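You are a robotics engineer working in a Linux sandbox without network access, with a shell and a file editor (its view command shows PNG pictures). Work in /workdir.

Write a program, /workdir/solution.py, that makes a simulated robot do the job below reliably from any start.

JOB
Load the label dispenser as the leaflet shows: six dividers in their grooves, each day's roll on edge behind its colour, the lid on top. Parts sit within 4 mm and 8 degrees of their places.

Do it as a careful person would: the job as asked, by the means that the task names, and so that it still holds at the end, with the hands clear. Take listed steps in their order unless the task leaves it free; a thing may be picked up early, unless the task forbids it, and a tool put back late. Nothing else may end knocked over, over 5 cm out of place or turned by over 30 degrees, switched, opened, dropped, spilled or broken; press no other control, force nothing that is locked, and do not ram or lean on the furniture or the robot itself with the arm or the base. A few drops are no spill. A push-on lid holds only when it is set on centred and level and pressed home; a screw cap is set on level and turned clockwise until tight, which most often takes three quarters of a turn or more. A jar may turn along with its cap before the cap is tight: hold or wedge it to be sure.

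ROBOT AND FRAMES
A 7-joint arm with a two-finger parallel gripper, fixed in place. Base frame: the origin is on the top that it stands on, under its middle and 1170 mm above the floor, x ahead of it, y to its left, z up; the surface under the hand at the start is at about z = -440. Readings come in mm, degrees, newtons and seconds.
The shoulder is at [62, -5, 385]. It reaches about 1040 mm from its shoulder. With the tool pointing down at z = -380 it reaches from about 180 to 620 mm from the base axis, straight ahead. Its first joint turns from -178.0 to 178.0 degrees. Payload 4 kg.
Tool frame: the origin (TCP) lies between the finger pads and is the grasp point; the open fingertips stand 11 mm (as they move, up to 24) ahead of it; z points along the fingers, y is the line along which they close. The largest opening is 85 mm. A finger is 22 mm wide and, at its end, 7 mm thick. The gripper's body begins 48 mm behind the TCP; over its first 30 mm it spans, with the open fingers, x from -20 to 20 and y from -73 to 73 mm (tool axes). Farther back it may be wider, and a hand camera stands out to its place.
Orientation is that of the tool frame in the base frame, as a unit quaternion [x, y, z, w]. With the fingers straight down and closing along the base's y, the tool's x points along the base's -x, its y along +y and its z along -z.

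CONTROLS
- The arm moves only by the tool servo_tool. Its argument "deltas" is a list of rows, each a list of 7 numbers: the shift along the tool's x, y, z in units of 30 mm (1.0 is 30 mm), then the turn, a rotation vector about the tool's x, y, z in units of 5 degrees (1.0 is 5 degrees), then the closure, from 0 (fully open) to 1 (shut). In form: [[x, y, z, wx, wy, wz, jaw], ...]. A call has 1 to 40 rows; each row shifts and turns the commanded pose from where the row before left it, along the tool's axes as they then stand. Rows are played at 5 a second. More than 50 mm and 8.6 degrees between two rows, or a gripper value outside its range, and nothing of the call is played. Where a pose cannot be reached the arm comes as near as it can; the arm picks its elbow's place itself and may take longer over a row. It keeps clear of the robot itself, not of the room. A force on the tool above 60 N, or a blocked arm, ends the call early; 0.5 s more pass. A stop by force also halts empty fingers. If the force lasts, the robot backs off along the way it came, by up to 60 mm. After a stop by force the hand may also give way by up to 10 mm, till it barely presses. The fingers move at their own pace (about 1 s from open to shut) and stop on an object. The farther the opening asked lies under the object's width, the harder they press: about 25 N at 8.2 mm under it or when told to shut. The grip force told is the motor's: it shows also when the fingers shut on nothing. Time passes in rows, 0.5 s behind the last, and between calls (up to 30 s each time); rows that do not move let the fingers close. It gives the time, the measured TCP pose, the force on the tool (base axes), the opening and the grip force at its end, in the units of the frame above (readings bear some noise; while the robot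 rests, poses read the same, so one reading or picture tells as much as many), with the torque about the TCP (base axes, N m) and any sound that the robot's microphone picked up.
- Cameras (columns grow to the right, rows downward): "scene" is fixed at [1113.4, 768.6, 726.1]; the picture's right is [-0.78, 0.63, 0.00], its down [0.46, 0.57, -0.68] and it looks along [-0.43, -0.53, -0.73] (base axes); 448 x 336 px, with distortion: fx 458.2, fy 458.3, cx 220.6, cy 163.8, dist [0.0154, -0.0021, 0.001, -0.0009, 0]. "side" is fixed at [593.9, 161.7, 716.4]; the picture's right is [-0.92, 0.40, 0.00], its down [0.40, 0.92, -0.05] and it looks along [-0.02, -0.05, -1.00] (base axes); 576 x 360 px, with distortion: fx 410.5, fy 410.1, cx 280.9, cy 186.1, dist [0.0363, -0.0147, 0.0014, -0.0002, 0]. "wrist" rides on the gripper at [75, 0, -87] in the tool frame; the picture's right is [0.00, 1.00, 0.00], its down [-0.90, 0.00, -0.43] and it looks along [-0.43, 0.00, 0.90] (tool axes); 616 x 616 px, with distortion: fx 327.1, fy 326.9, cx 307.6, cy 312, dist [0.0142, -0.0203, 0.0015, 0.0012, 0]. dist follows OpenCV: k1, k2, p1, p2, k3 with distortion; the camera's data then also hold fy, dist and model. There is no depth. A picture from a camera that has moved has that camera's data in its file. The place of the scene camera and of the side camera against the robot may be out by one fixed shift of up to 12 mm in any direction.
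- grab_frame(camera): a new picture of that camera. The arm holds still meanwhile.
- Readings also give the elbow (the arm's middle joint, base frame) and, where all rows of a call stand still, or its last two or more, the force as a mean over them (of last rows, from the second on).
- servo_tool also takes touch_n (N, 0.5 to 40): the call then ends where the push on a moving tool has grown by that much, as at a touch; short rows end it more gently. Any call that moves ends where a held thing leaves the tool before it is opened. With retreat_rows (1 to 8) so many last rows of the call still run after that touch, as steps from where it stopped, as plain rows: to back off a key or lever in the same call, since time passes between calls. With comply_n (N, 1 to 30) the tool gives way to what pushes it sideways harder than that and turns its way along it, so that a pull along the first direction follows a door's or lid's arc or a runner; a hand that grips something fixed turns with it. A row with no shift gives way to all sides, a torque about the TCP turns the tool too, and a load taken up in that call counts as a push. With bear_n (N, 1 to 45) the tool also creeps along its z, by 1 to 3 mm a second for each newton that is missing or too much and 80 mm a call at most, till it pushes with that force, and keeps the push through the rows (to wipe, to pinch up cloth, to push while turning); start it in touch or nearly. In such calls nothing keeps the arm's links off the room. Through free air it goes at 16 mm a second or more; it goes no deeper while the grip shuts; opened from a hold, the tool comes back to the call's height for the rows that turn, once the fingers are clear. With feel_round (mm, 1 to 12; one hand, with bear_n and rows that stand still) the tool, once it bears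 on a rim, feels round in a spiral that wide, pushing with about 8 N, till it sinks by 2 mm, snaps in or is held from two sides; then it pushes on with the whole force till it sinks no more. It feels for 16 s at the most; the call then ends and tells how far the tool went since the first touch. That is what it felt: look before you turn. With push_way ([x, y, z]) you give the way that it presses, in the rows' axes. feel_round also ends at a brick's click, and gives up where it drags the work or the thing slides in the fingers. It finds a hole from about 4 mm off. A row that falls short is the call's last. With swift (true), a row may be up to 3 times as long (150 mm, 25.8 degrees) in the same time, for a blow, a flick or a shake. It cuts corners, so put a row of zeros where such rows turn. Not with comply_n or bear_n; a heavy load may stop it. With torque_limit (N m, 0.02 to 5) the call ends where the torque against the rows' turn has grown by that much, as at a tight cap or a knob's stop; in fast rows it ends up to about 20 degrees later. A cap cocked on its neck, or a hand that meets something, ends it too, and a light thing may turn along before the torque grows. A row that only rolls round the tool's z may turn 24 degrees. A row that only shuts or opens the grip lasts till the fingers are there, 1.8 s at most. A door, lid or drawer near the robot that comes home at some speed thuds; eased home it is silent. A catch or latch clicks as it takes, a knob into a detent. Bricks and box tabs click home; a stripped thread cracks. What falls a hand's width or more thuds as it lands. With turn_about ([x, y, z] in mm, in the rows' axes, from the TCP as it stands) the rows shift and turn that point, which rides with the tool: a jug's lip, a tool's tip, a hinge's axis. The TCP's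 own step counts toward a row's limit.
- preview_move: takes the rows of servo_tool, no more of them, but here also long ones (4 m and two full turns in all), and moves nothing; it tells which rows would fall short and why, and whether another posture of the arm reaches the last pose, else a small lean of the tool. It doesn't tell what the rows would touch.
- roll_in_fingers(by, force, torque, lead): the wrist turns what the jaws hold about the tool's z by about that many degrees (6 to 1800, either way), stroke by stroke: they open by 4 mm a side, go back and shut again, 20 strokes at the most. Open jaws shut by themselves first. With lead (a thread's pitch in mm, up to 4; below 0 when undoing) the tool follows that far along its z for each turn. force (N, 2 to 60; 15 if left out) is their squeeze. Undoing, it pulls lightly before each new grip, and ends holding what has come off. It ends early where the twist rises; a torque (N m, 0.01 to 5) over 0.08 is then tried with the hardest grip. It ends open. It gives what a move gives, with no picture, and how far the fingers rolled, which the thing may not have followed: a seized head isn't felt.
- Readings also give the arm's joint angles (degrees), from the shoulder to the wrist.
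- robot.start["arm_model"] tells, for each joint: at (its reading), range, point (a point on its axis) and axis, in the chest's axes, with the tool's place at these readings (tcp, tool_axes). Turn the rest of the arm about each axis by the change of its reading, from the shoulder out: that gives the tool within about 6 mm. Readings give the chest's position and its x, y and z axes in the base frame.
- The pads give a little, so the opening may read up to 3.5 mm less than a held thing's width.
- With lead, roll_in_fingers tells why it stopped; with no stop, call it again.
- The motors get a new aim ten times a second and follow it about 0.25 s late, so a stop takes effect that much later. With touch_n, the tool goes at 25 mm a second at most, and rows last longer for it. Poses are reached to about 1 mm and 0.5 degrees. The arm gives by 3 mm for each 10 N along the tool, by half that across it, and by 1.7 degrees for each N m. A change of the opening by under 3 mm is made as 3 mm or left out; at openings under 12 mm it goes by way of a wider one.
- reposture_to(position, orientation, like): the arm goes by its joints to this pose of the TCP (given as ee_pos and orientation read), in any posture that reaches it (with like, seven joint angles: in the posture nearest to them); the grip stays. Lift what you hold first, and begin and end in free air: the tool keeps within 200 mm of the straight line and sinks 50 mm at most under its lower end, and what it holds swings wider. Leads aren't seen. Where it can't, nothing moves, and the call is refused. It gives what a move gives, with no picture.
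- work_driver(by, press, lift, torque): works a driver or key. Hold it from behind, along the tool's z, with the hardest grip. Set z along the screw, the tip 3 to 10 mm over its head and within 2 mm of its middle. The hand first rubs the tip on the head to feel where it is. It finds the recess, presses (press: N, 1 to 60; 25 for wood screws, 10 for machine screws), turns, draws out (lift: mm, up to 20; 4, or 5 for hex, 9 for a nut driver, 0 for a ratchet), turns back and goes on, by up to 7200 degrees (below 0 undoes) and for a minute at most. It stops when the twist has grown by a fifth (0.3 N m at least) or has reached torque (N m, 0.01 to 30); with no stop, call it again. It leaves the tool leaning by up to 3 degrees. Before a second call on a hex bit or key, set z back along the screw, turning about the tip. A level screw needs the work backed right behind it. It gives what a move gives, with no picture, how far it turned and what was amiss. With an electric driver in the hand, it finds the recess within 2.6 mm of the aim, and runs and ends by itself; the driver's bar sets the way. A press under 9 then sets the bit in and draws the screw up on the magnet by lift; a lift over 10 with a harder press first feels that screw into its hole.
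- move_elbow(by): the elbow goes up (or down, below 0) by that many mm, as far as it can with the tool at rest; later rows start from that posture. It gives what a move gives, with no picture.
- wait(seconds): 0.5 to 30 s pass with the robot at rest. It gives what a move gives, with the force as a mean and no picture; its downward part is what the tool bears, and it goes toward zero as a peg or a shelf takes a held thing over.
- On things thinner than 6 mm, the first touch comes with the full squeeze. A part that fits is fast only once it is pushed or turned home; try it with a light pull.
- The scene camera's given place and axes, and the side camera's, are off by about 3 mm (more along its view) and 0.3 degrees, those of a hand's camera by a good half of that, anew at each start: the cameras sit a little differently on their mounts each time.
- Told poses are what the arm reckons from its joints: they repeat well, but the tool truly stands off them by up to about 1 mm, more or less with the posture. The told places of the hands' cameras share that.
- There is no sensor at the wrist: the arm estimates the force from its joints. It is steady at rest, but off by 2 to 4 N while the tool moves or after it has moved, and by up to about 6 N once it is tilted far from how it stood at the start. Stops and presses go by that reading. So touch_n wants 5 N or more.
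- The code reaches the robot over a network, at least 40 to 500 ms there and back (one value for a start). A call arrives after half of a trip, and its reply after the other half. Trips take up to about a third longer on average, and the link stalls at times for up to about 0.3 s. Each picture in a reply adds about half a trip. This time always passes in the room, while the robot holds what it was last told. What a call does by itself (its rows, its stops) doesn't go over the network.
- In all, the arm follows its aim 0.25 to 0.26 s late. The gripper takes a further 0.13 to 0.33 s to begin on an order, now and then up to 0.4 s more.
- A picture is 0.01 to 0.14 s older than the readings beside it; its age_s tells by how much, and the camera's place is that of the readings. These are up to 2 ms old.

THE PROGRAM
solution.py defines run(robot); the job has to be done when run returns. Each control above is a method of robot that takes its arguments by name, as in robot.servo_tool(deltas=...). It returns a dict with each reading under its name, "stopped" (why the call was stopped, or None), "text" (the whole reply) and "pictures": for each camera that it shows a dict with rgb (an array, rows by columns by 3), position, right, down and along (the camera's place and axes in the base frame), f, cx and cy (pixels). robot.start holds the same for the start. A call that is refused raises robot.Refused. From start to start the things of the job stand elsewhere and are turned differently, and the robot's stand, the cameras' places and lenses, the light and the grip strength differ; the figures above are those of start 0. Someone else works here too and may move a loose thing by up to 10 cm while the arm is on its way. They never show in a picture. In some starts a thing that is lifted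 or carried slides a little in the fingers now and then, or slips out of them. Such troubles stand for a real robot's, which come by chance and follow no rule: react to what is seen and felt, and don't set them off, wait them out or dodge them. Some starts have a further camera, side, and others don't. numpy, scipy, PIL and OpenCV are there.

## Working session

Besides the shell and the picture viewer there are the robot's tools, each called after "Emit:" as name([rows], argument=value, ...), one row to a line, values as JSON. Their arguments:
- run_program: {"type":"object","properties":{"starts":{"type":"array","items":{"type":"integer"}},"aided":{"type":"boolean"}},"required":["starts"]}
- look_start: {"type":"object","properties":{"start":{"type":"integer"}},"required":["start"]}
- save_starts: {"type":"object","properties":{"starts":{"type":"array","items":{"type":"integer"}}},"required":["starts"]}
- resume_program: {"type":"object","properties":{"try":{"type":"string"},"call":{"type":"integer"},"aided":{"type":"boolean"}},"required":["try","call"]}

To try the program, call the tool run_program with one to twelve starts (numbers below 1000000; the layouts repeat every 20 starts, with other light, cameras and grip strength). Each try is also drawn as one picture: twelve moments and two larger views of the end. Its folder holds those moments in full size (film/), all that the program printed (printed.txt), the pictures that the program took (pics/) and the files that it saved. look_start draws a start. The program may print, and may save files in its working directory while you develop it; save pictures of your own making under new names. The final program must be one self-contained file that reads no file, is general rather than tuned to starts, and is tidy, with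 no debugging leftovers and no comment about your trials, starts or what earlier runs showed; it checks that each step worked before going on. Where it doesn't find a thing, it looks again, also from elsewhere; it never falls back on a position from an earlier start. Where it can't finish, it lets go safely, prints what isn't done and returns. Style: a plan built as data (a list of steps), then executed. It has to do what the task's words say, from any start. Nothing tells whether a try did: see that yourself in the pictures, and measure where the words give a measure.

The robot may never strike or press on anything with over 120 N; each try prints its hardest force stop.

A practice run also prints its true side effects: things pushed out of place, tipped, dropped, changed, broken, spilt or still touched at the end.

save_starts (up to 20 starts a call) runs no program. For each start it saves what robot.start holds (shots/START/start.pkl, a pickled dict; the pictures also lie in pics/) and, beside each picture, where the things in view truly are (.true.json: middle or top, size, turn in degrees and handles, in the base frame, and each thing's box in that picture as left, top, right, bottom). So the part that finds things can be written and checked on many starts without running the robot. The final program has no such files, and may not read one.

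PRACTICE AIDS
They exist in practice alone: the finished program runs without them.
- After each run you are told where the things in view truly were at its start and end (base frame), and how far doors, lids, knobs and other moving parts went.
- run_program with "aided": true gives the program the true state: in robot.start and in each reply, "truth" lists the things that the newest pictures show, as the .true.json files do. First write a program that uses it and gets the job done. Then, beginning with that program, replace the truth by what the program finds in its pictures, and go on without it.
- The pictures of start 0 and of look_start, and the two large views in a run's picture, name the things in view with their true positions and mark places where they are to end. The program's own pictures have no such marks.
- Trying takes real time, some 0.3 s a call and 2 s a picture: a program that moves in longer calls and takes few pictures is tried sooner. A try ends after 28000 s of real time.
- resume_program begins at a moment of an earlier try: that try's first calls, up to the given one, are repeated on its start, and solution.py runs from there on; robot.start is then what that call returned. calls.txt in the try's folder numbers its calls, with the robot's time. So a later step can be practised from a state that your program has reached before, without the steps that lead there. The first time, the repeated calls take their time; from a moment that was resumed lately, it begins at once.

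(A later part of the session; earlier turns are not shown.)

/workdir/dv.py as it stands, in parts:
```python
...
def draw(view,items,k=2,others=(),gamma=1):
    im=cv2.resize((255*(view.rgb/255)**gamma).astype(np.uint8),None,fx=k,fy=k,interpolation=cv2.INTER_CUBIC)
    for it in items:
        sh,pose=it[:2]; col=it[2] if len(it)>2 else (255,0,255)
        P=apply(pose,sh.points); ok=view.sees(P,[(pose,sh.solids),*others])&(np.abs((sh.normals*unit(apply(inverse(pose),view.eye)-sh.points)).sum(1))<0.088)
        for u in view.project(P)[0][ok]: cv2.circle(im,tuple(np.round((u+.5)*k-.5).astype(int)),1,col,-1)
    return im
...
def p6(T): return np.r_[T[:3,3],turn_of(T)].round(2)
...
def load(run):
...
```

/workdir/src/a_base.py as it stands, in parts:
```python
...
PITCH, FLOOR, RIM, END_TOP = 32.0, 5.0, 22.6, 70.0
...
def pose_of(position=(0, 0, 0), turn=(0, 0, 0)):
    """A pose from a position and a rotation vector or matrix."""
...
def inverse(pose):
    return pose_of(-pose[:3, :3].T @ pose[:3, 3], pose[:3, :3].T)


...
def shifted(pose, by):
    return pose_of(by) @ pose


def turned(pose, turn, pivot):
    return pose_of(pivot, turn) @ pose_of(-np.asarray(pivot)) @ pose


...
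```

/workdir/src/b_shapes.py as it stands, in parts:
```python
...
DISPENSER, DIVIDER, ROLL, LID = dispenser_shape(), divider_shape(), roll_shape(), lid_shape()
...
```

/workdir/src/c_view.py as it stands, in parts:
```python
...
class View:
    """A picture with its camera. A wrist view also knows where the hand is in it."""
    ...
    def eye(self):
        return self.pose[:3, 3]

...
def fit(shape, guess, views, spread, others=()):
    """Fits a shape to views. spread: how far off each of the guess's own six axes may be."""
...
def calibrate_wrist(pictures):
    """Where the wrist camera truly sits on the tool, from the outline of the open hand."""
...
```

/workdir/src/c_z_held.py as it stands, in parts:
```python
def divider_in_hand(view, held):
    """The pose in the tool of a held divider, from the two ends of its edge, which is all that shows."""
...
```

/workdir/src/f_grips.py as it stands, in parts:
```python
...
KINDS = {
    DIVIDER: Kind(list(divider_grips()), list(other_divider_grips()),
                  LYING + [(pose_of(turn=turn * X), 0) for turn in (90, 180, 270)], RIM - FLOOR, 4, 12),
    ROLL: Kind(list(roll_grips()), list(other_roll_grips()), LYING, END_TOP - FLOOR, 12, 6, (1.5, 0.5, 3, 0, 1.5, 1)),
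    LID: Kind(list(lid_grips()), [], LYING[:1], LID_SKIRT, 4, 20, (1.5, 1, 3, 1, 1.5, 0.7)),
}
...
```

View /workdir/v/a.png

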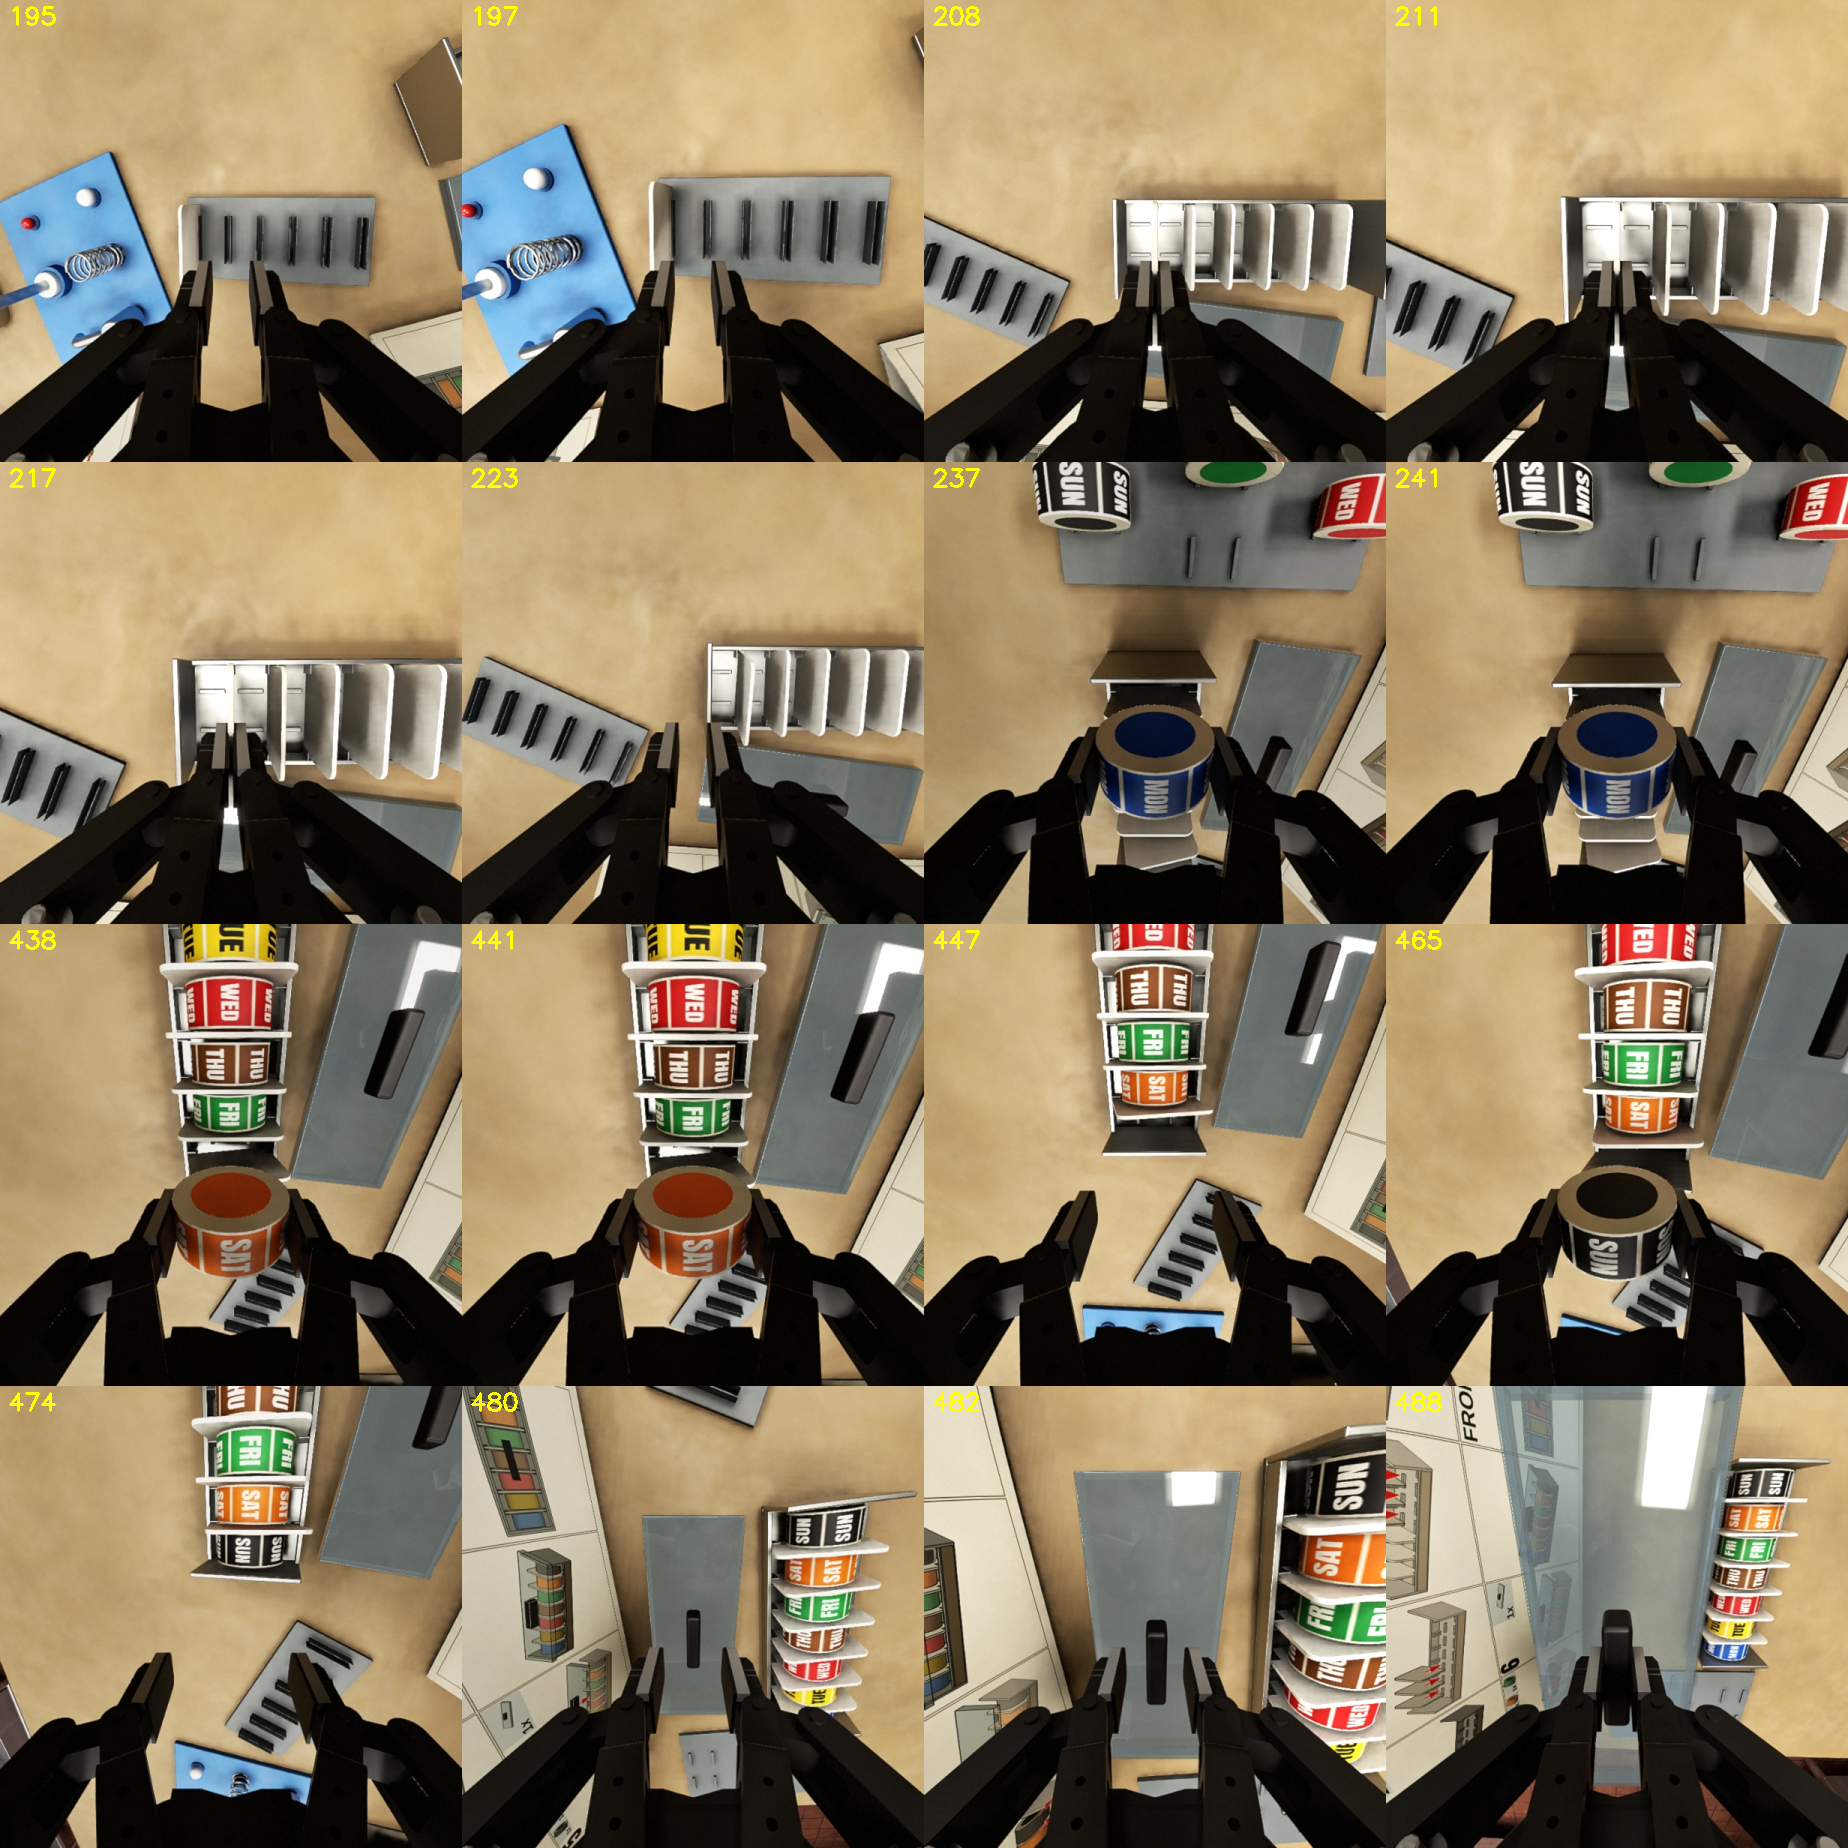

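```bash
cd /workdir && cat src/c_z_held.py && sed -n '/^def fit/,/^def [a-z_]*(.*$/p' src/c_view.py | head -5 && cat src/c_view.py | sed -n '1,260p'
```

```text
def divider_in_hand(view, held):
    """The pose in the tool of a held divider, from the two ends of its edge, which is all that shows."""
    eye = apply(inverse(view.tool), view.eye) * (1, 0, 1)
    angles = np.arange(-14, 64, 0.1)
    arc = eye + 135 * np.stack([-np.sin(np.radians(angles)), 0 * angles, np.cos(np.radians(angles))], 1)
    left, middle, right = (
        view.sample(view.project(apply(view.tool, arc[:, None] + np.outer(ys, Y)))[0]).mean(1)
        for ys in ((-3.0, -2.5), (-0.6, 0, 0.6), (2.5, 3.0)))

    def along(line):
        return contrast(np.roll(line, 3, 0), np.roll(line, -3, 0))

    def mean_before(values):
        return np.mean([np.roll(values, k) for k in range(3, 18)], 0)

    across = edge_worth(np.maximum(along(middle) - np.minimum(along(left), along(right)), 0))
    across *= along(middle) / (maximum_filter(along(middle), 9) + 1e-6)
    sides = edge_worth(np.minimum(contrast(middle, left), contrast(middle, right)))
    ending = mean_before(sides) - np.roll(mean_before(sides), -20)
    near = across * (0.7 - 0.3 * ending)
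    far = across * (0.8 + 0.2 * ending) * np.clip(mean_before(middle.mean(1)) / 90 - 0.3, 0, 1)

    aside, drop, turn = (a.ravel() for a in np.meshgrid(
        np.arange(-3, 3.1, 0.5), np.arange(-3, 26, 0.25), np.arange(-7, 7.1, 0.25)))
    score = -0.5 * (aside / 0.9) ** 2 - 0.5 * (turn / (0.5 + 0.2 * np.clip(drop, 0, 8))) ** 2
    score -= np.minimum(0.5 * (drop / 1.2) ** 2, np.where(drop > 0, 1.2 + 0.03 * drop, 9))
    to_camera, pivot = np.sign(held[0, 1]), apply(inverse(held), 10 * Z)
    for sign, evidence in ((1, near), (-1, far)):
        corner, radius = divider_corner(sign * to_camera, -sign)
        moved = Rotation.from_rotvec(np.outer(turn, X), degrees=True).apply(corner - pivot) + pivot
        ray = apply(held, moved + np.outer(aside, Y) - np.outer(drop, Z)) - eye
        tangent = np.arctan2(-ray[:, 0], ray[:, 2]) - sign * np.arcsin(radius / np.linalg.norm(ray, axis=1))
        score += 5 * np.interp(np.degrees(tangent), angles, evidence)
    best = np.argmax(score)
    slide = aside[best] * Y - drop[best] * Z
    return held @ turned(pose_of(slide), turn[best] * X, pivot + slide)
def fit(shape, guess, views, spread, others=()):
    """Fits a shape to views. spread: how far off each of the guess's own six axes may be."""
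    spread = np.asarray(spread, float)
    scan = EdgeScan(shape, guess, views, others, 2)
    if scan.count < 12:
# ---------------------------------------------------------------------------- pictures

WRIST_MOUNT = pose_of((75, 0, -86.8), np.array([[0, -0.90259, -0.43051], [1, 0, 0], [0, -0.43051, 0.90259]]))


def hidden(points, eye, bodies):
    """Which points lie behind one of the (pose, solids) bodies."""
    behind = np.zeros(len(points), bool)
    for pose, solids in bodies:
        back = inverse(pose)
        local, local_eye = apply(back, points), apply(back, eye)
        for normals, low, high in solids:
            start = local @ normals.T
            run = normals @ local_eye - start + 1e-9
            a, b = (low - start) / run, (high - start) / run
            enter, leave = np.minimum(a, b).max(1), np.maximum(a, b).min(1)
            behind |= (enter < leave) & (leave > 0) & (enter < 1)
    return behind


class View:
    """A picture with its camera. A wrist view also knows where the hand is in it."""

    def __init__(self, picture, mount=None, opening=85.0):
        axes = np.array([picture["right"], picture["down"], picture["along"]], float).T
        self.pose = pose_of(picture["position"], Rotation.from_matrix(axes).as_matrix())
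        self.rgb = np.asarray(picture["rgb"], np.float32)[..., :3].copy()
        self.focal = np.array([picture["f"], picture.get("fy", picture["f"])], float)
        self.centre = np.array([picture["cx"], picture["cy"]], float)
        self.lens = np.array(picture.get("dist", np.zeros(5)), float)
        self.tool, self.hand = None, []
        if mount is not None:
            self.tool = self.pose @ inverse(WRIST_MOUNT)
            self.pose = self.tool @ mount
            self.hand = [(self.tool, hand_solids(opening))]

    @property
    def eye(self):
        return self.pose[:3, 3]

    def moved_to(self, tool, opening):
        """The same wrist camera with the tool at another pose, to tell what it would see from there."""
        view = copy.copy(self)
        view.pose, view.tool, view.hand = tool @ inverse(self.tool) @ self.pose, tool, [(tool, hand_solids(opening))]
        return view

    def project(self, points):
        """The pixels of points, and whether each lies in the picture."""
        local = (points - self.eye) @ self.pose[:3, :3]
        depth = np.maximum(local[..., 2], 1.0)
        x, y = np.clip(local[..., 0] / depth, -1.4, 1.4), np.clip(local[..., 1] / depth, -1.4, 1.4)
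        k1, k2, p1, p2, k3 = self.lens
        r2 = x * x + y * y
        gain = 1 + r2 * (k1 + r2 * (k2 + r2 * k3))
        pixels = np.stack([x * gain + 2 * p1 * x * y + p2 * (r2 + 2 * x * x),
                           y * gain + 2 * p2 * x * y + p1 * (r2 + 2 * y * y)], -1) * self.focal + self.centre
        inside = (pixels > 3) & (pixels < np.array(self.rgb.shape[1::-1]) - 4)
        return pixels, inside.all(-1) & (local[..., 2] > 20)

    def sample(self, pixels, image=None):
        grid = pixels.reshape(len(pixels), -1, 2).astype(np.float32)
        image = self.rgb if image is None else image
        values = cv2.remap(image, grid, None, cv2.INTER_LINEAR, borderMode=cv2.BORDER_REPLICATE)
        return values.reshape(pixels.shape[:-1] + image.shape[2:])

    def sees(self, points, bodies=()):
        """Which points lie in the picture, behind neither the hand nor one of the bodies."""
        return self.project(points)[1] & ~hidden(points, self.eye, [*bodies, *self.hand])


# ---------------------------------------------------------------------------- fitting a model

STEP, FOUND = 0.5, 0.45


def contrast(one, other):
    return np.linalg.norm(one - other, axis=-1) / (40 + (one + other).mean(-1) / 2)


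def edge_worth(strength):
    return strength ** 2 / (strength ** 2 + 0.12 ** 2)


def on_outline(shape, pose, view):
    """Which of a shape's points make an edge in a view: on a rounded side, only those seen grazing."""
    return np.abs((shape.normals * unit(apply(inverse(pose), view.eye) - shape.points)).sum(1)) < 0.088


@dataclass
class Fit:
    pose: np.ndarray
    support: float = 0.0
    count: int = 0

    @property
    def merit(self):
        """The share of the model's visible points that lie on edges, less if these are few."""
        return self.support * self.count / (self.count + 15)

    @property
    def evidence(self):
        """How many more of its points lie on edges than would by chance."""
        return (self.support - 0.4) * self.count


class EdgeScan:
    """How strong the picture's edges are along the normal through each visible model point."""

    def __init__(self, shape, pose, views, others, reach):
        points, tangents = apply(pose, shape.points), shape.tangents @ pose[:3, :3].T
        self.offsets = np.arange(-reach, reach + STEP / 2, STEP)
        across = np.arange(-reach - STEP, reach + 1.5 * STEP, STEP)
        nudges = [apply(pose @ pose_of(0.1 * d[:3], 0.1 * d[3:]), shape.points) for d in np.eye(6)]
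        strengths, slopes, weights = [np.zeros((0, len(self.offsets)))], [np.zeros((0, 6))], [np.zeros(0)]
        for view in views:
            pixels = view.project(points)[0]
            along = view.project(points + tangents)[0] - pixels
            length = np.linalg.norm(along, axis=1) + 1e-9
            keep = view.sees(points, [(pose, shape.solids), *others])
            keep &= length * np.linalg.norm(points - view.eye, axis=1) > 0.12 * view.focal[0]
            keep &= on_outline(shape, pose, view)
            if not keep.any():
                continue
            pixels, along = pixels[keep], along[keep] / length[keep, None]
            normal = along[:, ::-1] * (1, -1)
            grid = pixels[:, None] + across[:, None] * normal[:, None]
            profile = sum(view.sample(grid + t * along[:, None]) for t in (-1.5, -0.5, 0.5, 1.5)) / 4
            strengths.append(contrast(profile[:, 2:], profile[:, :-2]))
            slopes.append(np.stack([((view.project(n[keep])[0] - pixels) * normal).sum(1) / 0.1 for n in nudges], 1))
            weights.append(shape.weights[keep])
        self.strength, self.slope, self.weight = map(np.concatenate, (strengths, slopes, weights))
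        self.count = len(self.weight)

    def peaks(self):
        """The places of the strength's local maxima, and how much each counts (0 to 1)."""
        left, middle, right = self.strength[:, :-2], self.strength[:, 1:-1], self.strength[:, 2:]
        is_peak = (middle >= left) & (middle > right)
        place = self.offsets[1:-1] + STEP * is_peak * (right - left) / (2 * (2 * middle - left - right) + 1e-9)
        return place, is_peak * edge_worth(middle)

    def search(self, spread):
        """The change of pose, within about twice the spread, that puts most points on edges."""
        random = np.random.default_rng(0)
        stride = max(1, self.count // 350)
        slope, weight = self.slope[::stride], self.weight[::stride]
        worth = self.peaks()[1][::stride]
        rows = np.arange(len(slope))
        best = np.zeros((1, 6))
        for scale, width, keep in ((1.0, 2.5, 24), (0.35, 1.5, 10), (0.12, 0.9, 1)):
            near = np.exp(-0.5 * ((self.offsets[:, None] - self.offsets[1:-1]) / width) ** 2)
            score = np.pad((worth[:, None] * near).max(2), ((0, 0), (1, 1)))
            trials = np.vstack([best, best[random.integers(len(best), size=2500)]
                                + scale * spread * random.standard_normal((2500, 6))])
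            columns = np.rint((trials @ slope.T - self.offsets[0]) / STEP).astype(int) + 1
            total = score[rows, np.clip(columns, 0, score.shape[1] - 1)] @ weight / weight.sum()
            total -= 0.004 * ((trials / (spread + 1e-9)) ** 2).sum(1)
            best = trials[np.argsort(-total)[:keep]]
        return best[0]


def fit(shape, guess, views, spread, others=()):
    """Fits a shape to views. spread: how far off each of the guess's own six axes may be."""
    spread = np.asarray(spread, float)
    scan = EdgeScan(shape, guess, views, others, 2)
    if scan.count < 12:
        return Fit(guess)
    reach = np.clip(np.ceil(2.5 * np.percentile(np.linalg.norm(scan.slope * spread, axis=1), 80)), 4, 40)
    change = EdgeScan(shape, guess, views, others, reach).search(spread)
    stiffness = 1 / (spread + 1e-4) ** 2
    for width in (2.0, 1.3, 0.9, 0.7):
        scan = EdgeScan(shape, guess @ pose_of(change[:3], change[3:]), views, others, 5)
        if scan.count < 12:
            return Fit(guess)
        place, worth = scan.peaks()
        step = np.zeros(6)
        for _ in range(5):
            miss = place - (scan.slope @ step)[:, None]
            vote = worth * np.exp(-0.5 * (miss / width) ** 2)
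            share = vote / (vote.sum(1, keepdims=True) + 0.15) * scan.weight[:, None] * 0.3
            normal = scan.slope.T @ (scan.slope * share.sum(1, keepdims=True)) + np.diag(stiffness)
            step += np.linalg.solve(normal, scan.slope.T @ (share * miss).sum(1) - stiffness * (change + step))
        change = change + step
    on_edge = (worth * (np.abs(miss) < 1.1)).max(1)
    return Fit(guess @ pose_of(change[:3], change[3:]), on_edge @ scan.weight / scan.weight.sum(), scan.count)


def calibrate_wrist(pictures):
    """Where the wrist camera truly sits on the tool, from the outline of the open hand."""
    outline = [((11, 43, 8.05), (11, 48.4, 8.05), 2), ((-11, 42.7, 6), (-11, 42.7, -24), 1),
               ((6, 42.5, 11), (-5.4, 42.5, 11), 1), ((11, 48.7, 7), (11, 48.7, 1), 1),
               ((15, 32, -45.15), (15, 17.5, -62.4), 0.3), ((15, 7.4, -50.75), (15, 13.8, -50.75), 1),
               ((15, 0.4, -52.5), (15, 6.7, -50.85), 1), ((15, 14.15, -51), (15, 14.15, -52.8), 1)]
    to_camera = inverse(WRIST_MOUNT)
    shape = make_shape([(*apply(to_camera, np.multiply((a, b), (1, side, 1))), weight)
                        for a, b, weight in outline for side in (-1, 1)], [], 1.0)
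    views = [View({**picture, "position": np.zeros(3), "right": X, "down": Y, "along": Z}) for picture in pictures]
    found = fit(shape, np.eye(4), views, (1.3, 1.3, 1.3, 0.12, 0.12, 0.12))
    return WRIST_MOUNT @ inverse(found.pose) if found.support > 0.4 else WRIST_MOUNT
```

```bash
cd /workdir && cat src/e_bench.py; sed -n '/^def divider_shape/,/^def roll_shape/p' src/b_shapes.py; sed -n '/^def dispenser_shape/,/^def divider_shape/p' src/b_shapes.py
```

```text
# ---------------------------------------------------------------------------- what stands where

CLEAR_HEIGHT, SURE = 160.0, 1.0
SAG = 2.5  # The room left under the tool for each degree that it leans by the joints.


@dataclass(eq=False)
class Thing:
    name: str
    shape: Shape
    pose: np.ndarray = field(default_factory=pose_of)
    contents: list = field(default_factory=list)
    colour: np.ndarray = None
    astray: bool = False
    misses: list = field(default_factory=list)

    @property
    def position(self):
        return self.pose[:3, 3]

    def expectation(self, pose):
        """What speaks for its being at a pose: that it was put down there, unless the fingers have found nothing."""
        if self.misses:
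            return -0.05 * sum(apart(pose, missed)[0] < 8 for missed, _ in self.misses)
        return (apart(pose, self.pose)[0] < 8) * (0.15 + 0.03 * (pose[:3, 2] @ self.pose[:3, 2] > 0))

    def whole(self):
        """Its shape together with what stands in it."""
        return joined([(thing.shape, inverse(self.pose) @ thing.pose) for thing in (self, *self.contents)])

    def move_to(self, pose):
        """Sets it down level at another pose, with all that stands in it."""
        pose = pose_of(pose[:3, 3], bearing(pose[:3, 0]) * Z)
        for thing in self.contents:
            thing.pose = pose @ inverse(self.pose) @ thing.pose
        self.pose = pose


class Bench:
    """Finds the things on the table and keeps track of them."""

    def __init__(self, arm):
        self.arm, self.table, self.floor, self.known, self.overviews = arm, None, None, [], []
        self.start_view = View(arm.robot.start["pictures"]["wrist"], arm.mount)
        self.dispenser, self.lid = Thing("dispenser", DISPENSER), Thing("lid", LID)
        self.rack = Thing("rack", RACK, contents=[Thing("divider", DIVIDER, slot) for slot in RACK_SLOTS])
        self.tray = Thing("tray", TRAY, contents=[Thing("roll", ROLL, slot) for slot in TRAY_SLOTS])
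        self.dividers, self.rolls = [], []

    def bodies(self, *but):
        return bodies_of(thing for thing in self.known if thing not in but)

    def holder_of(self, part):
        return next((thing for thing in self.known if part in thing.contents), None)

    def above(self, pose, height=CLEAR_HEIGHT):
        return self.arm.reachable(shifted(pose, (self.table + height - pose[2, 3]) * Z))

    def travel(self, goal, least=None):
        """Goes up, across and down. A long way is gone with the tool upright and already turned."""
        arm, twist = self.arm, self.arm.twist(goal)
        tops = [apply(thing.pose, thing.shape.points)[:, 2].max() - self.table for thing in self.known]
        least = least or CLEAR_HEIGHT + max([END_TOP, *tops]) - END_TOP
        height = max(arm.aim[2, 3] - self.table, goal[2, 3] - self.table, least)
        distance, angle = apart(self.above(arm.aim, height), self.above(goal, height))
        if distance < 160 and angle < 15:
            return arm.move(self.above(arm.aim, height), self.above(goal, height), goal)
        up, over = (self.above(pose, max(height, least + SAG * (lean_angle(pose) - 15))) for pose in (arm.aim, goal))
        arm.move(up)
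        arm.swing(arm.upright(up[:3, 3], twist))
        arm.move(arm.upright(over[:3, 3], twist))
        arm.swing(over)
        arm.move(over, goal)

    def look_at(self, points, eye):
        """A picture from about the given place, with the hand turned so that it shows the points."""
        arm = self.arm
        arm.opening = FULL_OPENING

        def cost(pose):
            unseen = 1 - self.start_view.moved_to(pose, arm.opening).sees(points).mean()
            twist = abs(arm.twist(pose))
            return 150 * unseen + lean_angle(pose) + twist / 15 + 99 * (twist > 135)

        headings = bearing(eye - arm.shoulder) + np.arange(0, 360, 15)
        pose = min((arm.reachable(tool_pose(eye, h) @ pose_of(-arm.mount[:3, 3])) for h in headings), key=cost)
        hand = hand_shape(arm.opening, arm.opening).points
        while self.floor and self.floor.headroom(apply(pose, hand), self.floor.terrain(5)) < 30:
            pose = arm.reachable(shifted(pose, 15 * Z))
        self.travel(pose)
        return arm.view()

    def look_down(self, spot, height, half):
        """A picture of the table round a spot, from a camera that high above it."""
        spot = np.array([spot[0], spot[1], self.table])
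        eye = spot + height * Z + 0.15 * height * unit((spot - self.arm.shoulder) * (1, 1, 0))
        return self.look_at(ground_grid(spot, half, half / 4).reshape(-1, 3), eye)

    def views_round(self, spot, height):
        """The overviews at hand, then new ones from above a spot and from all round it."""
        yield from list(self.overviews)
        outwards = bearing(spot - self.arm.shoulder)
        for offset in (0 * X, 280 * level(outwards + 90), 280 * level(outwards - 90), 180 * level(outwards)):
            yield self.look_down(spot + offset, height, 300)

    def best_match(self, thing, view, spot, half, depth=0.4):
        """Where round a spot the thing fits a view best. It may stand about depth off the table's height."""
        shape, others = thing.whole(), self.bodies(thing, *thing.contents)
        yaws = bearing(thing.pose[:3, 0]) + np.arange(-90, 90, 4)
        guesses = EdgeMaps(view, (spot[0], spot[1], self.table), half).candidates(shape, np.eye(4), yaws, 6)
        free = [guess for guess in guesses if all(
            np.linalg.norm((guess[:3, 3] - other.position)[:2]) > 70
            for other in self.known if other is not thing and other.shape in (DISPENSER, RACK, TRAY))]
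        fits = [fit(shape, guess, [view], (4, 4, depth, 0.1, 0.1, 2), others) for guess in free]
        return max(fits, key=lambda found: found.evidence, default=Fit(thing.pose))

    def find(self, thing, spot):
        """Looks for a thing until a close picture bears it out. Returns that picture."""
        for overview in self.views_round(spot, 500):
            guess = self.best_match(thing, overview, spot, 480)
            note("guess", thing.name, guess)
            if guess.merit < 0.8 * FOUND:
                continue
            view = self.look_down(guess.pose[:3, 3], 330, 120)
            found = self.best_match(thing, view, guess.pose[:3, 3], 200)
            note("find", thing.name, found)
            if found.merit > FOUND:
                thing.move_to(found.pose)
                self.known += [new for new in (thing, *thing.contents) if new not in self.known]
                return view
        raise Trouble(f"the {thing.name} is not to be seen")

    def track(self, thing, *views):
        """Where a thing shows: where it was, unless it fits clearly better somewhere else."""
        stayed, moved = (
            fit(thing.whole(), pose, views, (3, 3, 0.4, 0.1, 0.1, 1.5), self.bodies(thing, *thing.contents))
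            for pose in (thing.pose, self.best_match(thing, views[0], thing.position, 240).pose))
        note("track", thing.name, stayed, moved)
        return moved if moved.merit > stayed.merit + 0.03 and moved.evidence > stayed.evidence else stayed

    # The survey

    def find_dispenser(self):
        """Finds the table's height and the dispenser. The hand stays high until both are sure."""
        arm, start = self.arm, self.start_view.tool[2, 3]
        scene, heights = arm.view("scene"), np.arange(start - 800, start - 120, 10)
        self.table = table_height(scene, [self.start_view], heights)
        spot = sight_point(scene, self.table)
        views = [self.start_view]
        for view in self.views_round(spot, max(520, start - self.table + 90)):
            views.append(view)
            self.table = table_height(scene, views, heights)
            guess = self.best_match(self.dispenser, view, spot, 480, 12)
            note("first", self.table, guess)
            if guess.merit < FOUND:
                continue
            self.table = guess.pose[2, 3]
            second = self.look_down(guess.pose[:3, 3], 430, 300)
            guess = self.best_match(self.dispenser, second, guess.pose[:3, 3], 200, 10)
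            note("second", guess)
            if guess.merit > FOUND:
                self.table, self.dispenser.pose = guess.pose[2, 3], guess.pose
                self.known, self.overviews = [self.dispenser], [second, view]
                return
        raise Trouble("the dispenser is not to be seen")

    def read_strip(self):
        """Tells the dispenser's front from its back by the colour strip, and measures the table's height."""
        dispenser, views = self.dispenser, self.overviews[:1]
        if dispenser.pose[:3, 1] @ (dispenser.position - self.arm.shoulder) > 0:
            dispenser.pose = dispenser.pose @ pose_of(turn=180 * Z)
        for _ in range(2):
            patches = [strip_patch(bay) for bay in range(7)]
            view = self.look_at(apply(dispenser.pose, DISPENSER.points[::8]), apply(dispenser.pose, (0, -175, 290)))
            found = self.best_match(dispenser, view, dispenser.position, 240, 3)
            views = [*views, view] if apart(found.pose, dispenser.pose)[0] < 12 else [view]
            found = fit(DISPENSER, found.pose, views, (2, 2, 4, 0.05, 0.05, 0.7))
            note("strip fit", found)
            if found.merit > FOUND:
                dispenser.pose, self.table = found.pose, found.pose[2, 3]
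                colours = [ink(view, apply(dispenser.pose, patch), []) for patch in patches]
                note("strip", colours, all(c is not None for c in colours) and likeness_to_week(colours))
                if all(colour is not None for colour in colours) and likeness_to_week(colours) > 0.5:
                    return
            dispenser.pose = dispenser.pose @ pose_of(turn=180 * Z)
        raise Trouble("the colour strip is not to be read")

    def find_dividers(self):
        self.rack.move_to(self.dispenser.pose)
        self.find(self.rack, self.dispenser.position)
        self.dividers = sorted(self.rack.contents, key=lambda divider: apart(divider.pose, self.dispenser.pose)[0])

    def find_rolls(self):
        self.tray.move_to(self.dispenser.pose)
        view, rolls = self.find(self.tray, self.dispenser.position), self.tray.contents
        colours = [roll_colour(view, roll.pose, self.bodies(roll)) for roll in rolls]
        note("rolls", colours, [roll.pose for roll in rolls])
        if any(colour is None for colour in colours):
            raise Trouble("a roll is hidden")
        order = np.argsort(days_of(colours))
        note("week", likeness_to_week([colours[k] for k in order]))
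        if likeness_to_week([colours[k] for k in order]) < 0.8:
            raise Trouble("the rolls do not have the colours of the days")
        self.rolls = [rolls[k] for k in order]
        for k, day in zip(order, DAYS):
            rolls[k].name, rolls[k].colour = f"{day} roll", colours[k]

    def find_lid(self):
        self.lid.pose = self.dispenser.pose
        self.find(self.lid, self.dispenser.position)

    # Parts that have gone astray

    def forget(self, part):
        holder = self.holder_of(part)
        if holder:
            holder.contents.remove(part)
        self.known, part.astray = [thing for thing in self.known if thing is not part], True

    def beyond_sector(self, points):
        """By how many degrees points lie to the left of the sector that the job takes up, where the arm has room."""
        holders = np.vstack([apply(holder.pose, holder.shape.points[::12]) for holder in (self.rack, self.tray)])
        middle = bearing(self.dispenser.position - self.arm.shoulder)
        angles, sector = (wrap(bearing(where - self.arm.shoulder) - middle) for where in (points, holders))
        return angles - np.clip(angles, sector.min(), sector.max())

    def look_round(self, spot):
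        outwards, patch = bearing(spot - self.arm.shoulder), ground_grid(spot, 80, 20).reshape(-1, 3)
        eyes = [spot + 400 * Z + 60 * level(outwards)]
        eyes += [spot + 290 * Z + 140 * level(outwards + turn) for turn in (90, 0, -90)]
        eyes = [turned(pose_of(eye), -self.beyond_sector(eye) * Z, self.arm.shoulder)[:3, 3] for eye in eyes]
        return [self.look_at(patch, eye) for eye in eyes]

    def follow_holders(self, views):
        """Follows the things that a fall or the fingers have pushed."""
        for thing in (self.dispenser, self.rack, self.tray):
            found = self.track(thing, *views)
            if found.merit > FOUND and found.count > 300:
                thing.move_to(found.pose)

    def doubtful(self, views):
        """The parts that do not show where they were: a fall may have knocked them away, or may hide them."""
        parts = [thing for thing in self.known if thing.shape in SKETCHES and thing not in self.dispenser.contents]
        fits = [fit(part.shape, part.pose, views, (1.5, 1.5, 1, 0, 1, 1), self.bodies(part)) for part in parts]
        return [part for part, found in zip(parts, fits) if found.count > 100 and found.merit < 0.8 * FOUND]

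    def owner_of(self, part, pose, views):
        """Which missing part shows at a pose: dividers are all alike, rolls differ in colour."""
        colours = [roll_colour(view, pose, self.bodies()) for view in views] if part.shape is ROLL else []
        colours = [colour for colour in colours if colour is not None]
        if not colours:
            return part
        missing = [roll for roll in self.rolls if roll not in self.known]
        note("colour", colours, [(roll.name, roll.colour) for roll in missing])
        return min(missing, key=lambda roll: np.median([unlikeness(roll.colour, colour) for colour in colours]))

    def places_to_look(self, part, overviews):
        """Where a part was last, then wherever something like it shows from high up."""
        tried = [part.position * (1, 1, 0) + self.table * Z]
        yield tried[0]
        for _, pose in sightings(part.shape, overviews(), self.known, self.floor, self.dispenser.position, wide=True):
            spot = pose[:3, 3] * (1, 1, 0) + self.table * Z
            if len(tried) < 4 and cdist([spot], tried).min() > 60:
                tried.append(spot)
                yield spot

    def tidied(self, shape, pose):
        """The same pose with x along the dispenser's and a roll's z upmost; exactly flat if it lies on the table."""
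        if pose[:3, 0] @ self.dispenser.pose[:3, 0] < 0:
            pose = pose @ pose_of(turn=180 * Z)
        if shape is ROLL:
            pose = pose @ pose_of(turn=-bearing(pose[2, 2:0:-1]) * X)
        tilt = np.degrees(np.cross(pose[:3, 0], np.sign(pose[2, 0]) * Z))
        gap = pose[2, 3] - self.table - shape.points[:, 0].max()
        flat = np.linalg.norm(tilt) < 4 and abs(gap) < 2.5
        return shifted(turned(pose, tilt, pose[:3, 3]), -gap * Z) if flat else pose

    def sighted(self, part, views, spot, ignored=()):
        """Yields (credit, pose, views) for where a part may be. Other missing parts that show there are noted."""
        things = [thing for thing in self.known if thing not in ignored]
        for credit, pose in sightings(part.shape, views, things, self.floor, spot, [part.pose]):
            if nearness(part.shape, pose, things, self.table)[1].min() > -5:
                owner, pose = self.owner_of(part, pose, views), self.tidied(part.shape, pose)
                note("sighting", owner.name, credit, pose)
                if owner is part:
                    yield credit + part.expectation(pose), pose, views
                elif credit > SURE:
                    owner.pose = pose
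                    things.append(owner)
                    self.known.append(owner)

    def locate(self, part, remap):
        """Finds a part that may lie anywhere and anyhow. remap: whether to map the table anew, too."""
        self.forget(part)
        self.table, self.overviews, options = self.dispenser.position[2], [], []

        def sure():
            return any(credit > SURE for credit, _, _ in options)

        overviews = functools.cache(lambda: list(self.views_round(self.dispenser.position, 520)))
        if remap:
            self.follow_holders(overviews())
            self.floor = FloorPlan(overviews(), self.known, self.dispenser.position)
        for spot in self.places_to_look(part, overviews):
            views = self.look_round(spot)
            self.follow_holders(views)
            options += self.sighted(part, views, spot)
            if not sure() and (doubtful := self.doubtful(views)):
                options += self.sighted(part, views, spot, doubtful)
            if sure():
                break
        if not options:
            raise Trouble(f"the {part.name} is not to be seen")
        _, part.pose, views = max(options, key=lambda option: option[0])
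        self.known.append(part)
        for other in self.doubtful(views):
            if other is not part:
                note("forget", other.name)
                self.forget(other)
        note("located", part.name, part.pose, [(t.name, t.pose) for t in self.known], self.table)
        if remap:
            self.floor = FloorPlan(overviews() + views, self.known, self.dispenser.position)
def divider_shape():
    """Its x is its normal and its origin its middle."""
    outline, edges = [], []
    for quarter, corner in enumerate([(1, 1), (-1, 1), (-1, -1), (1, -1)]):
        centre, radius = divider_corner(*corner)
        outline += [centre + radius * upright(90 * quarter + a) for a in ((0, 30, 60, 90) if radius > 1 else (45,))]
        for normal in (upright(90 * quarter + a) for a in range(5, 90, 10)):
            edges.append((centre + radius * normal - X, centre + radius * normal + X, 8, normal))
    edges += [edge for x in (-1.5, 1.5) for edge in chain([p + x * X for p in outline + outline[:1]])]
    normals = np.array([X, Y, Z, unit(Z + Y), unit(Z - Y)])
    extents = np.array([p + x * X for p in outline for x in (-1.5, 1.5)]) @ normals.T
    return make_shape(edges, [(normals, extents.min(0) + 0.25, extents.max(0) - 0.25)], 2.5)


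def roll_shape():
def dispenser_shape():
    edges, solids = [], [block((-111, -41.5, 0), (111, 41.5, FLOOR))]
    for side in (-1, 1):
        edges += [((side * x, -40, END_TOP), (side * x, 40, END_TOP), 2) for x in (111, 113.6)]
        edges += [((-111, side * y, RIM), (111, side * y, RIM), 1) for y in (38.4, 41.5)]
        edges += [((side * 112.3, y, RIM), (side * 112.3, y, END_TOP), 0.5) for y in (-42, 42)]
        edges += [((side * 111, -30, FLOOR), (side * 111, 30, FLOOR), 0.5)]
        solids += [block((side * 111, -41.8, 0), (side * 113.6, 41.8, END_TOP)),
                   block((-111, side * 38.4, 0), (111, side * 41.5, RIM))]
        for x in PITCH * np.arange(-3, 4):
            edges += [((x - 10, side * y, 8.2), (x + 10, side * y, 8.2), 0.5) for y in (15.1, 17.9)]
            edges += [((x + dx, side * 15.1, 8.2), (x + dx, side * 17.9, 8.2), 3) for dx in (-10.8, 10.8)]
        for x, dx in itertools.product(PITCH * np.arange(-2.5, 3), (-3.2, 3.2)):
            edges += [((x + dx, side * 32.8, RIM), (x + dx, side * 38.2, RIM), 1)]
    return make_shape(edges, solids)


def divider_corner(side, up):
    """The centre and the radius of one of a divider's corners."""
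    radius = 8.0 if up > 0 else 0.5
    return np.array([0, side * (DIVIDER_WIDTH / 2 - radius), up * (DIVIDER_HEIGHT / 2 - radius)]), radius


def divider_shape():
```

```bash
cd /workdir && cat > tl.py <<'P'
from dv import *
def pic(d,n):
    j=json.load(open(f'{d}/pics/{n:03d}_wrist.json')); j['rgb']=np.array(Image.open(f'{d}/pics/{n:03d}_wrist.png').convert('RGB')); return j
if __name__=='__main__':
    d='runs/028_start114'
    mount=calibrate_wrist([pic(d,0)])
    D=pose_of((583.3,74.9,-441.6),94.2*Z)
    g=[g for g in KINDS[DIVIDER].grips if g.cost==6]
    for n in (208,211,217):
        v=View(pic(d,n),mount,3)
        f=fit(DISPENSER,D,[v],(3,3,.3,.05,.05,1)); print(n,'tool in disp',p6(inverse(f.pose)@v.tool),round(f.merit,2),p6(f.pose))
        for gg in g:
            taken=inverse(gg.hold)
            if (v.tool@taken)[1,0]<0: continue
            print('   ',p6(inverse(taken)@divider_in_hand(v,taken)))
    v=View(pic(d,223),mount,15)
    f=fit(DISPENSER,D,[v],(3,3,.3,.05,.05,1)); D=f.pose
    others=[(D,DISPENSER.solids)]+[(D@pose_of((PITCH*(k-2.5),0,35)),DIVIDER.solids) for k in range(5)]
    goal=D@pose_of((80,0,35))
    items=[]
    for high in (0,9,18):
        f=fit(DIVIDER,shifted(goal,high*Z),[v],(1.2,2,2,2,1.5,1),others); print(high,p6(inverse(goal)@f.pose),round(f.merit,2),f.count)
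        if high==0: items.append((DIVIDER,f.pose,(255,0,255)))
    for t in (-13.6,-7,7,13.6):
        s=np.sign(t)
        p=turned(np.eye(4),t*X,np.array([0,-s*37.5,-30]))
        f=fit(DIVIDER,goal@p,[v],(1.2,2,2,2,1.5,1),others); print(t,p6(inverse(goal)@f.pose),round(f.merit,2),f.count)
        if t==-13.6: items.append((DIVIDER,f.pose,(0,255,0)))
    ims=[draw(v,[it],4,others)[900:1700,1000:1500] for it in items]+[draw(v,[],4)[900:1700,1000:1500]]
    ims+=[draw(View(pic(d,n),mount,3),[],4)[900:2100:,1000:1500][:800] for n in (217,)]
    Image.fromarray(np.hstack(ims)).save('v/a.png')
P
python tl.py; sed -n 175,202p runs/028_start114/calls.txt | tr '\n' ';'
```

```text
208 tool in disp [  80.32    7.76  159.13  117.45 -117.42   18.73] 0.62 [ 582.83   74.61 -441.5    -0.      0.     94.37]
    [ 0.   -0.07 -6.   -0.25  0.    0.  ]
211 tool in disp [  80.25    7.99  109.98  118.16 -117.87   18.23] 0.57 [ 582.83   74.47 -441.6    -0.      0.     94.24]
    [-0.    0.07 -3.    0.25  0.   -0.  ]
217 tool in disp [  80.42    8.75  105.08  116.82 -117.69   19.03] 0.57 [ 582.89   74.52 -441.58    0.      0.     94.33]
    [0.  0.  0.5 0.  0.  0. ]
0 [-1.56  0.6   2.38 -1.82 -0.26 -1.86] 0.66 153
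9 [ 0.08  0.83 10.27 -2.7   0.33 -1.73] 0.68 166
18 [ 1.65  0.95 17.72 -2.62  0.8  -1.82] 0.73 159
-13.6 [ -0.3    4.5    7.93 -12.1    0.38  -0.16] 0.7 158
-7 [ -0.8    4.53   5.39 -10.46   0.26  -0.47] 0.69 159
7 [-0.77 -2.03  6.54  3.39 -0.05 -2.64] 0.6 142
13.6 [-0.47 -4.94  8.55 12.43  0.11 -3.82] 0.45 145
175 333.0 s servo_tool;176 333.1 s grab_frame;177 335.3 s servo_tool;178 336.6 s servo_tool;179 338.3 s servo_tool;180 339.3 s servo_tool;181 339.4 s grab_frame;182 341.6 s servo_tool;183 344.0 s servo_tool;184 345.4 s servo_tool;185 347.4 s servo_tool;186 349.4 s servo_tool;187 349.5 s grab_frame;188 352.2 s servo_tool;189 356.9 s reposture_to;190 359.7 s servo_tool;191 360.9 s servo_tool;192 361.0 s grab_frame;193 364.2 s servo_tool;194 364.4 s grab_frame;195 367.2 s servo_tool;196 371.0 s servo_tool;197 372.6 s servo_tool;198 374.4 s servo_tool;199 377.0 s servo_tool;200 377.1 s grab_frame;201 379.4 s servo_tool;202 380.4 s servo_tool;
```

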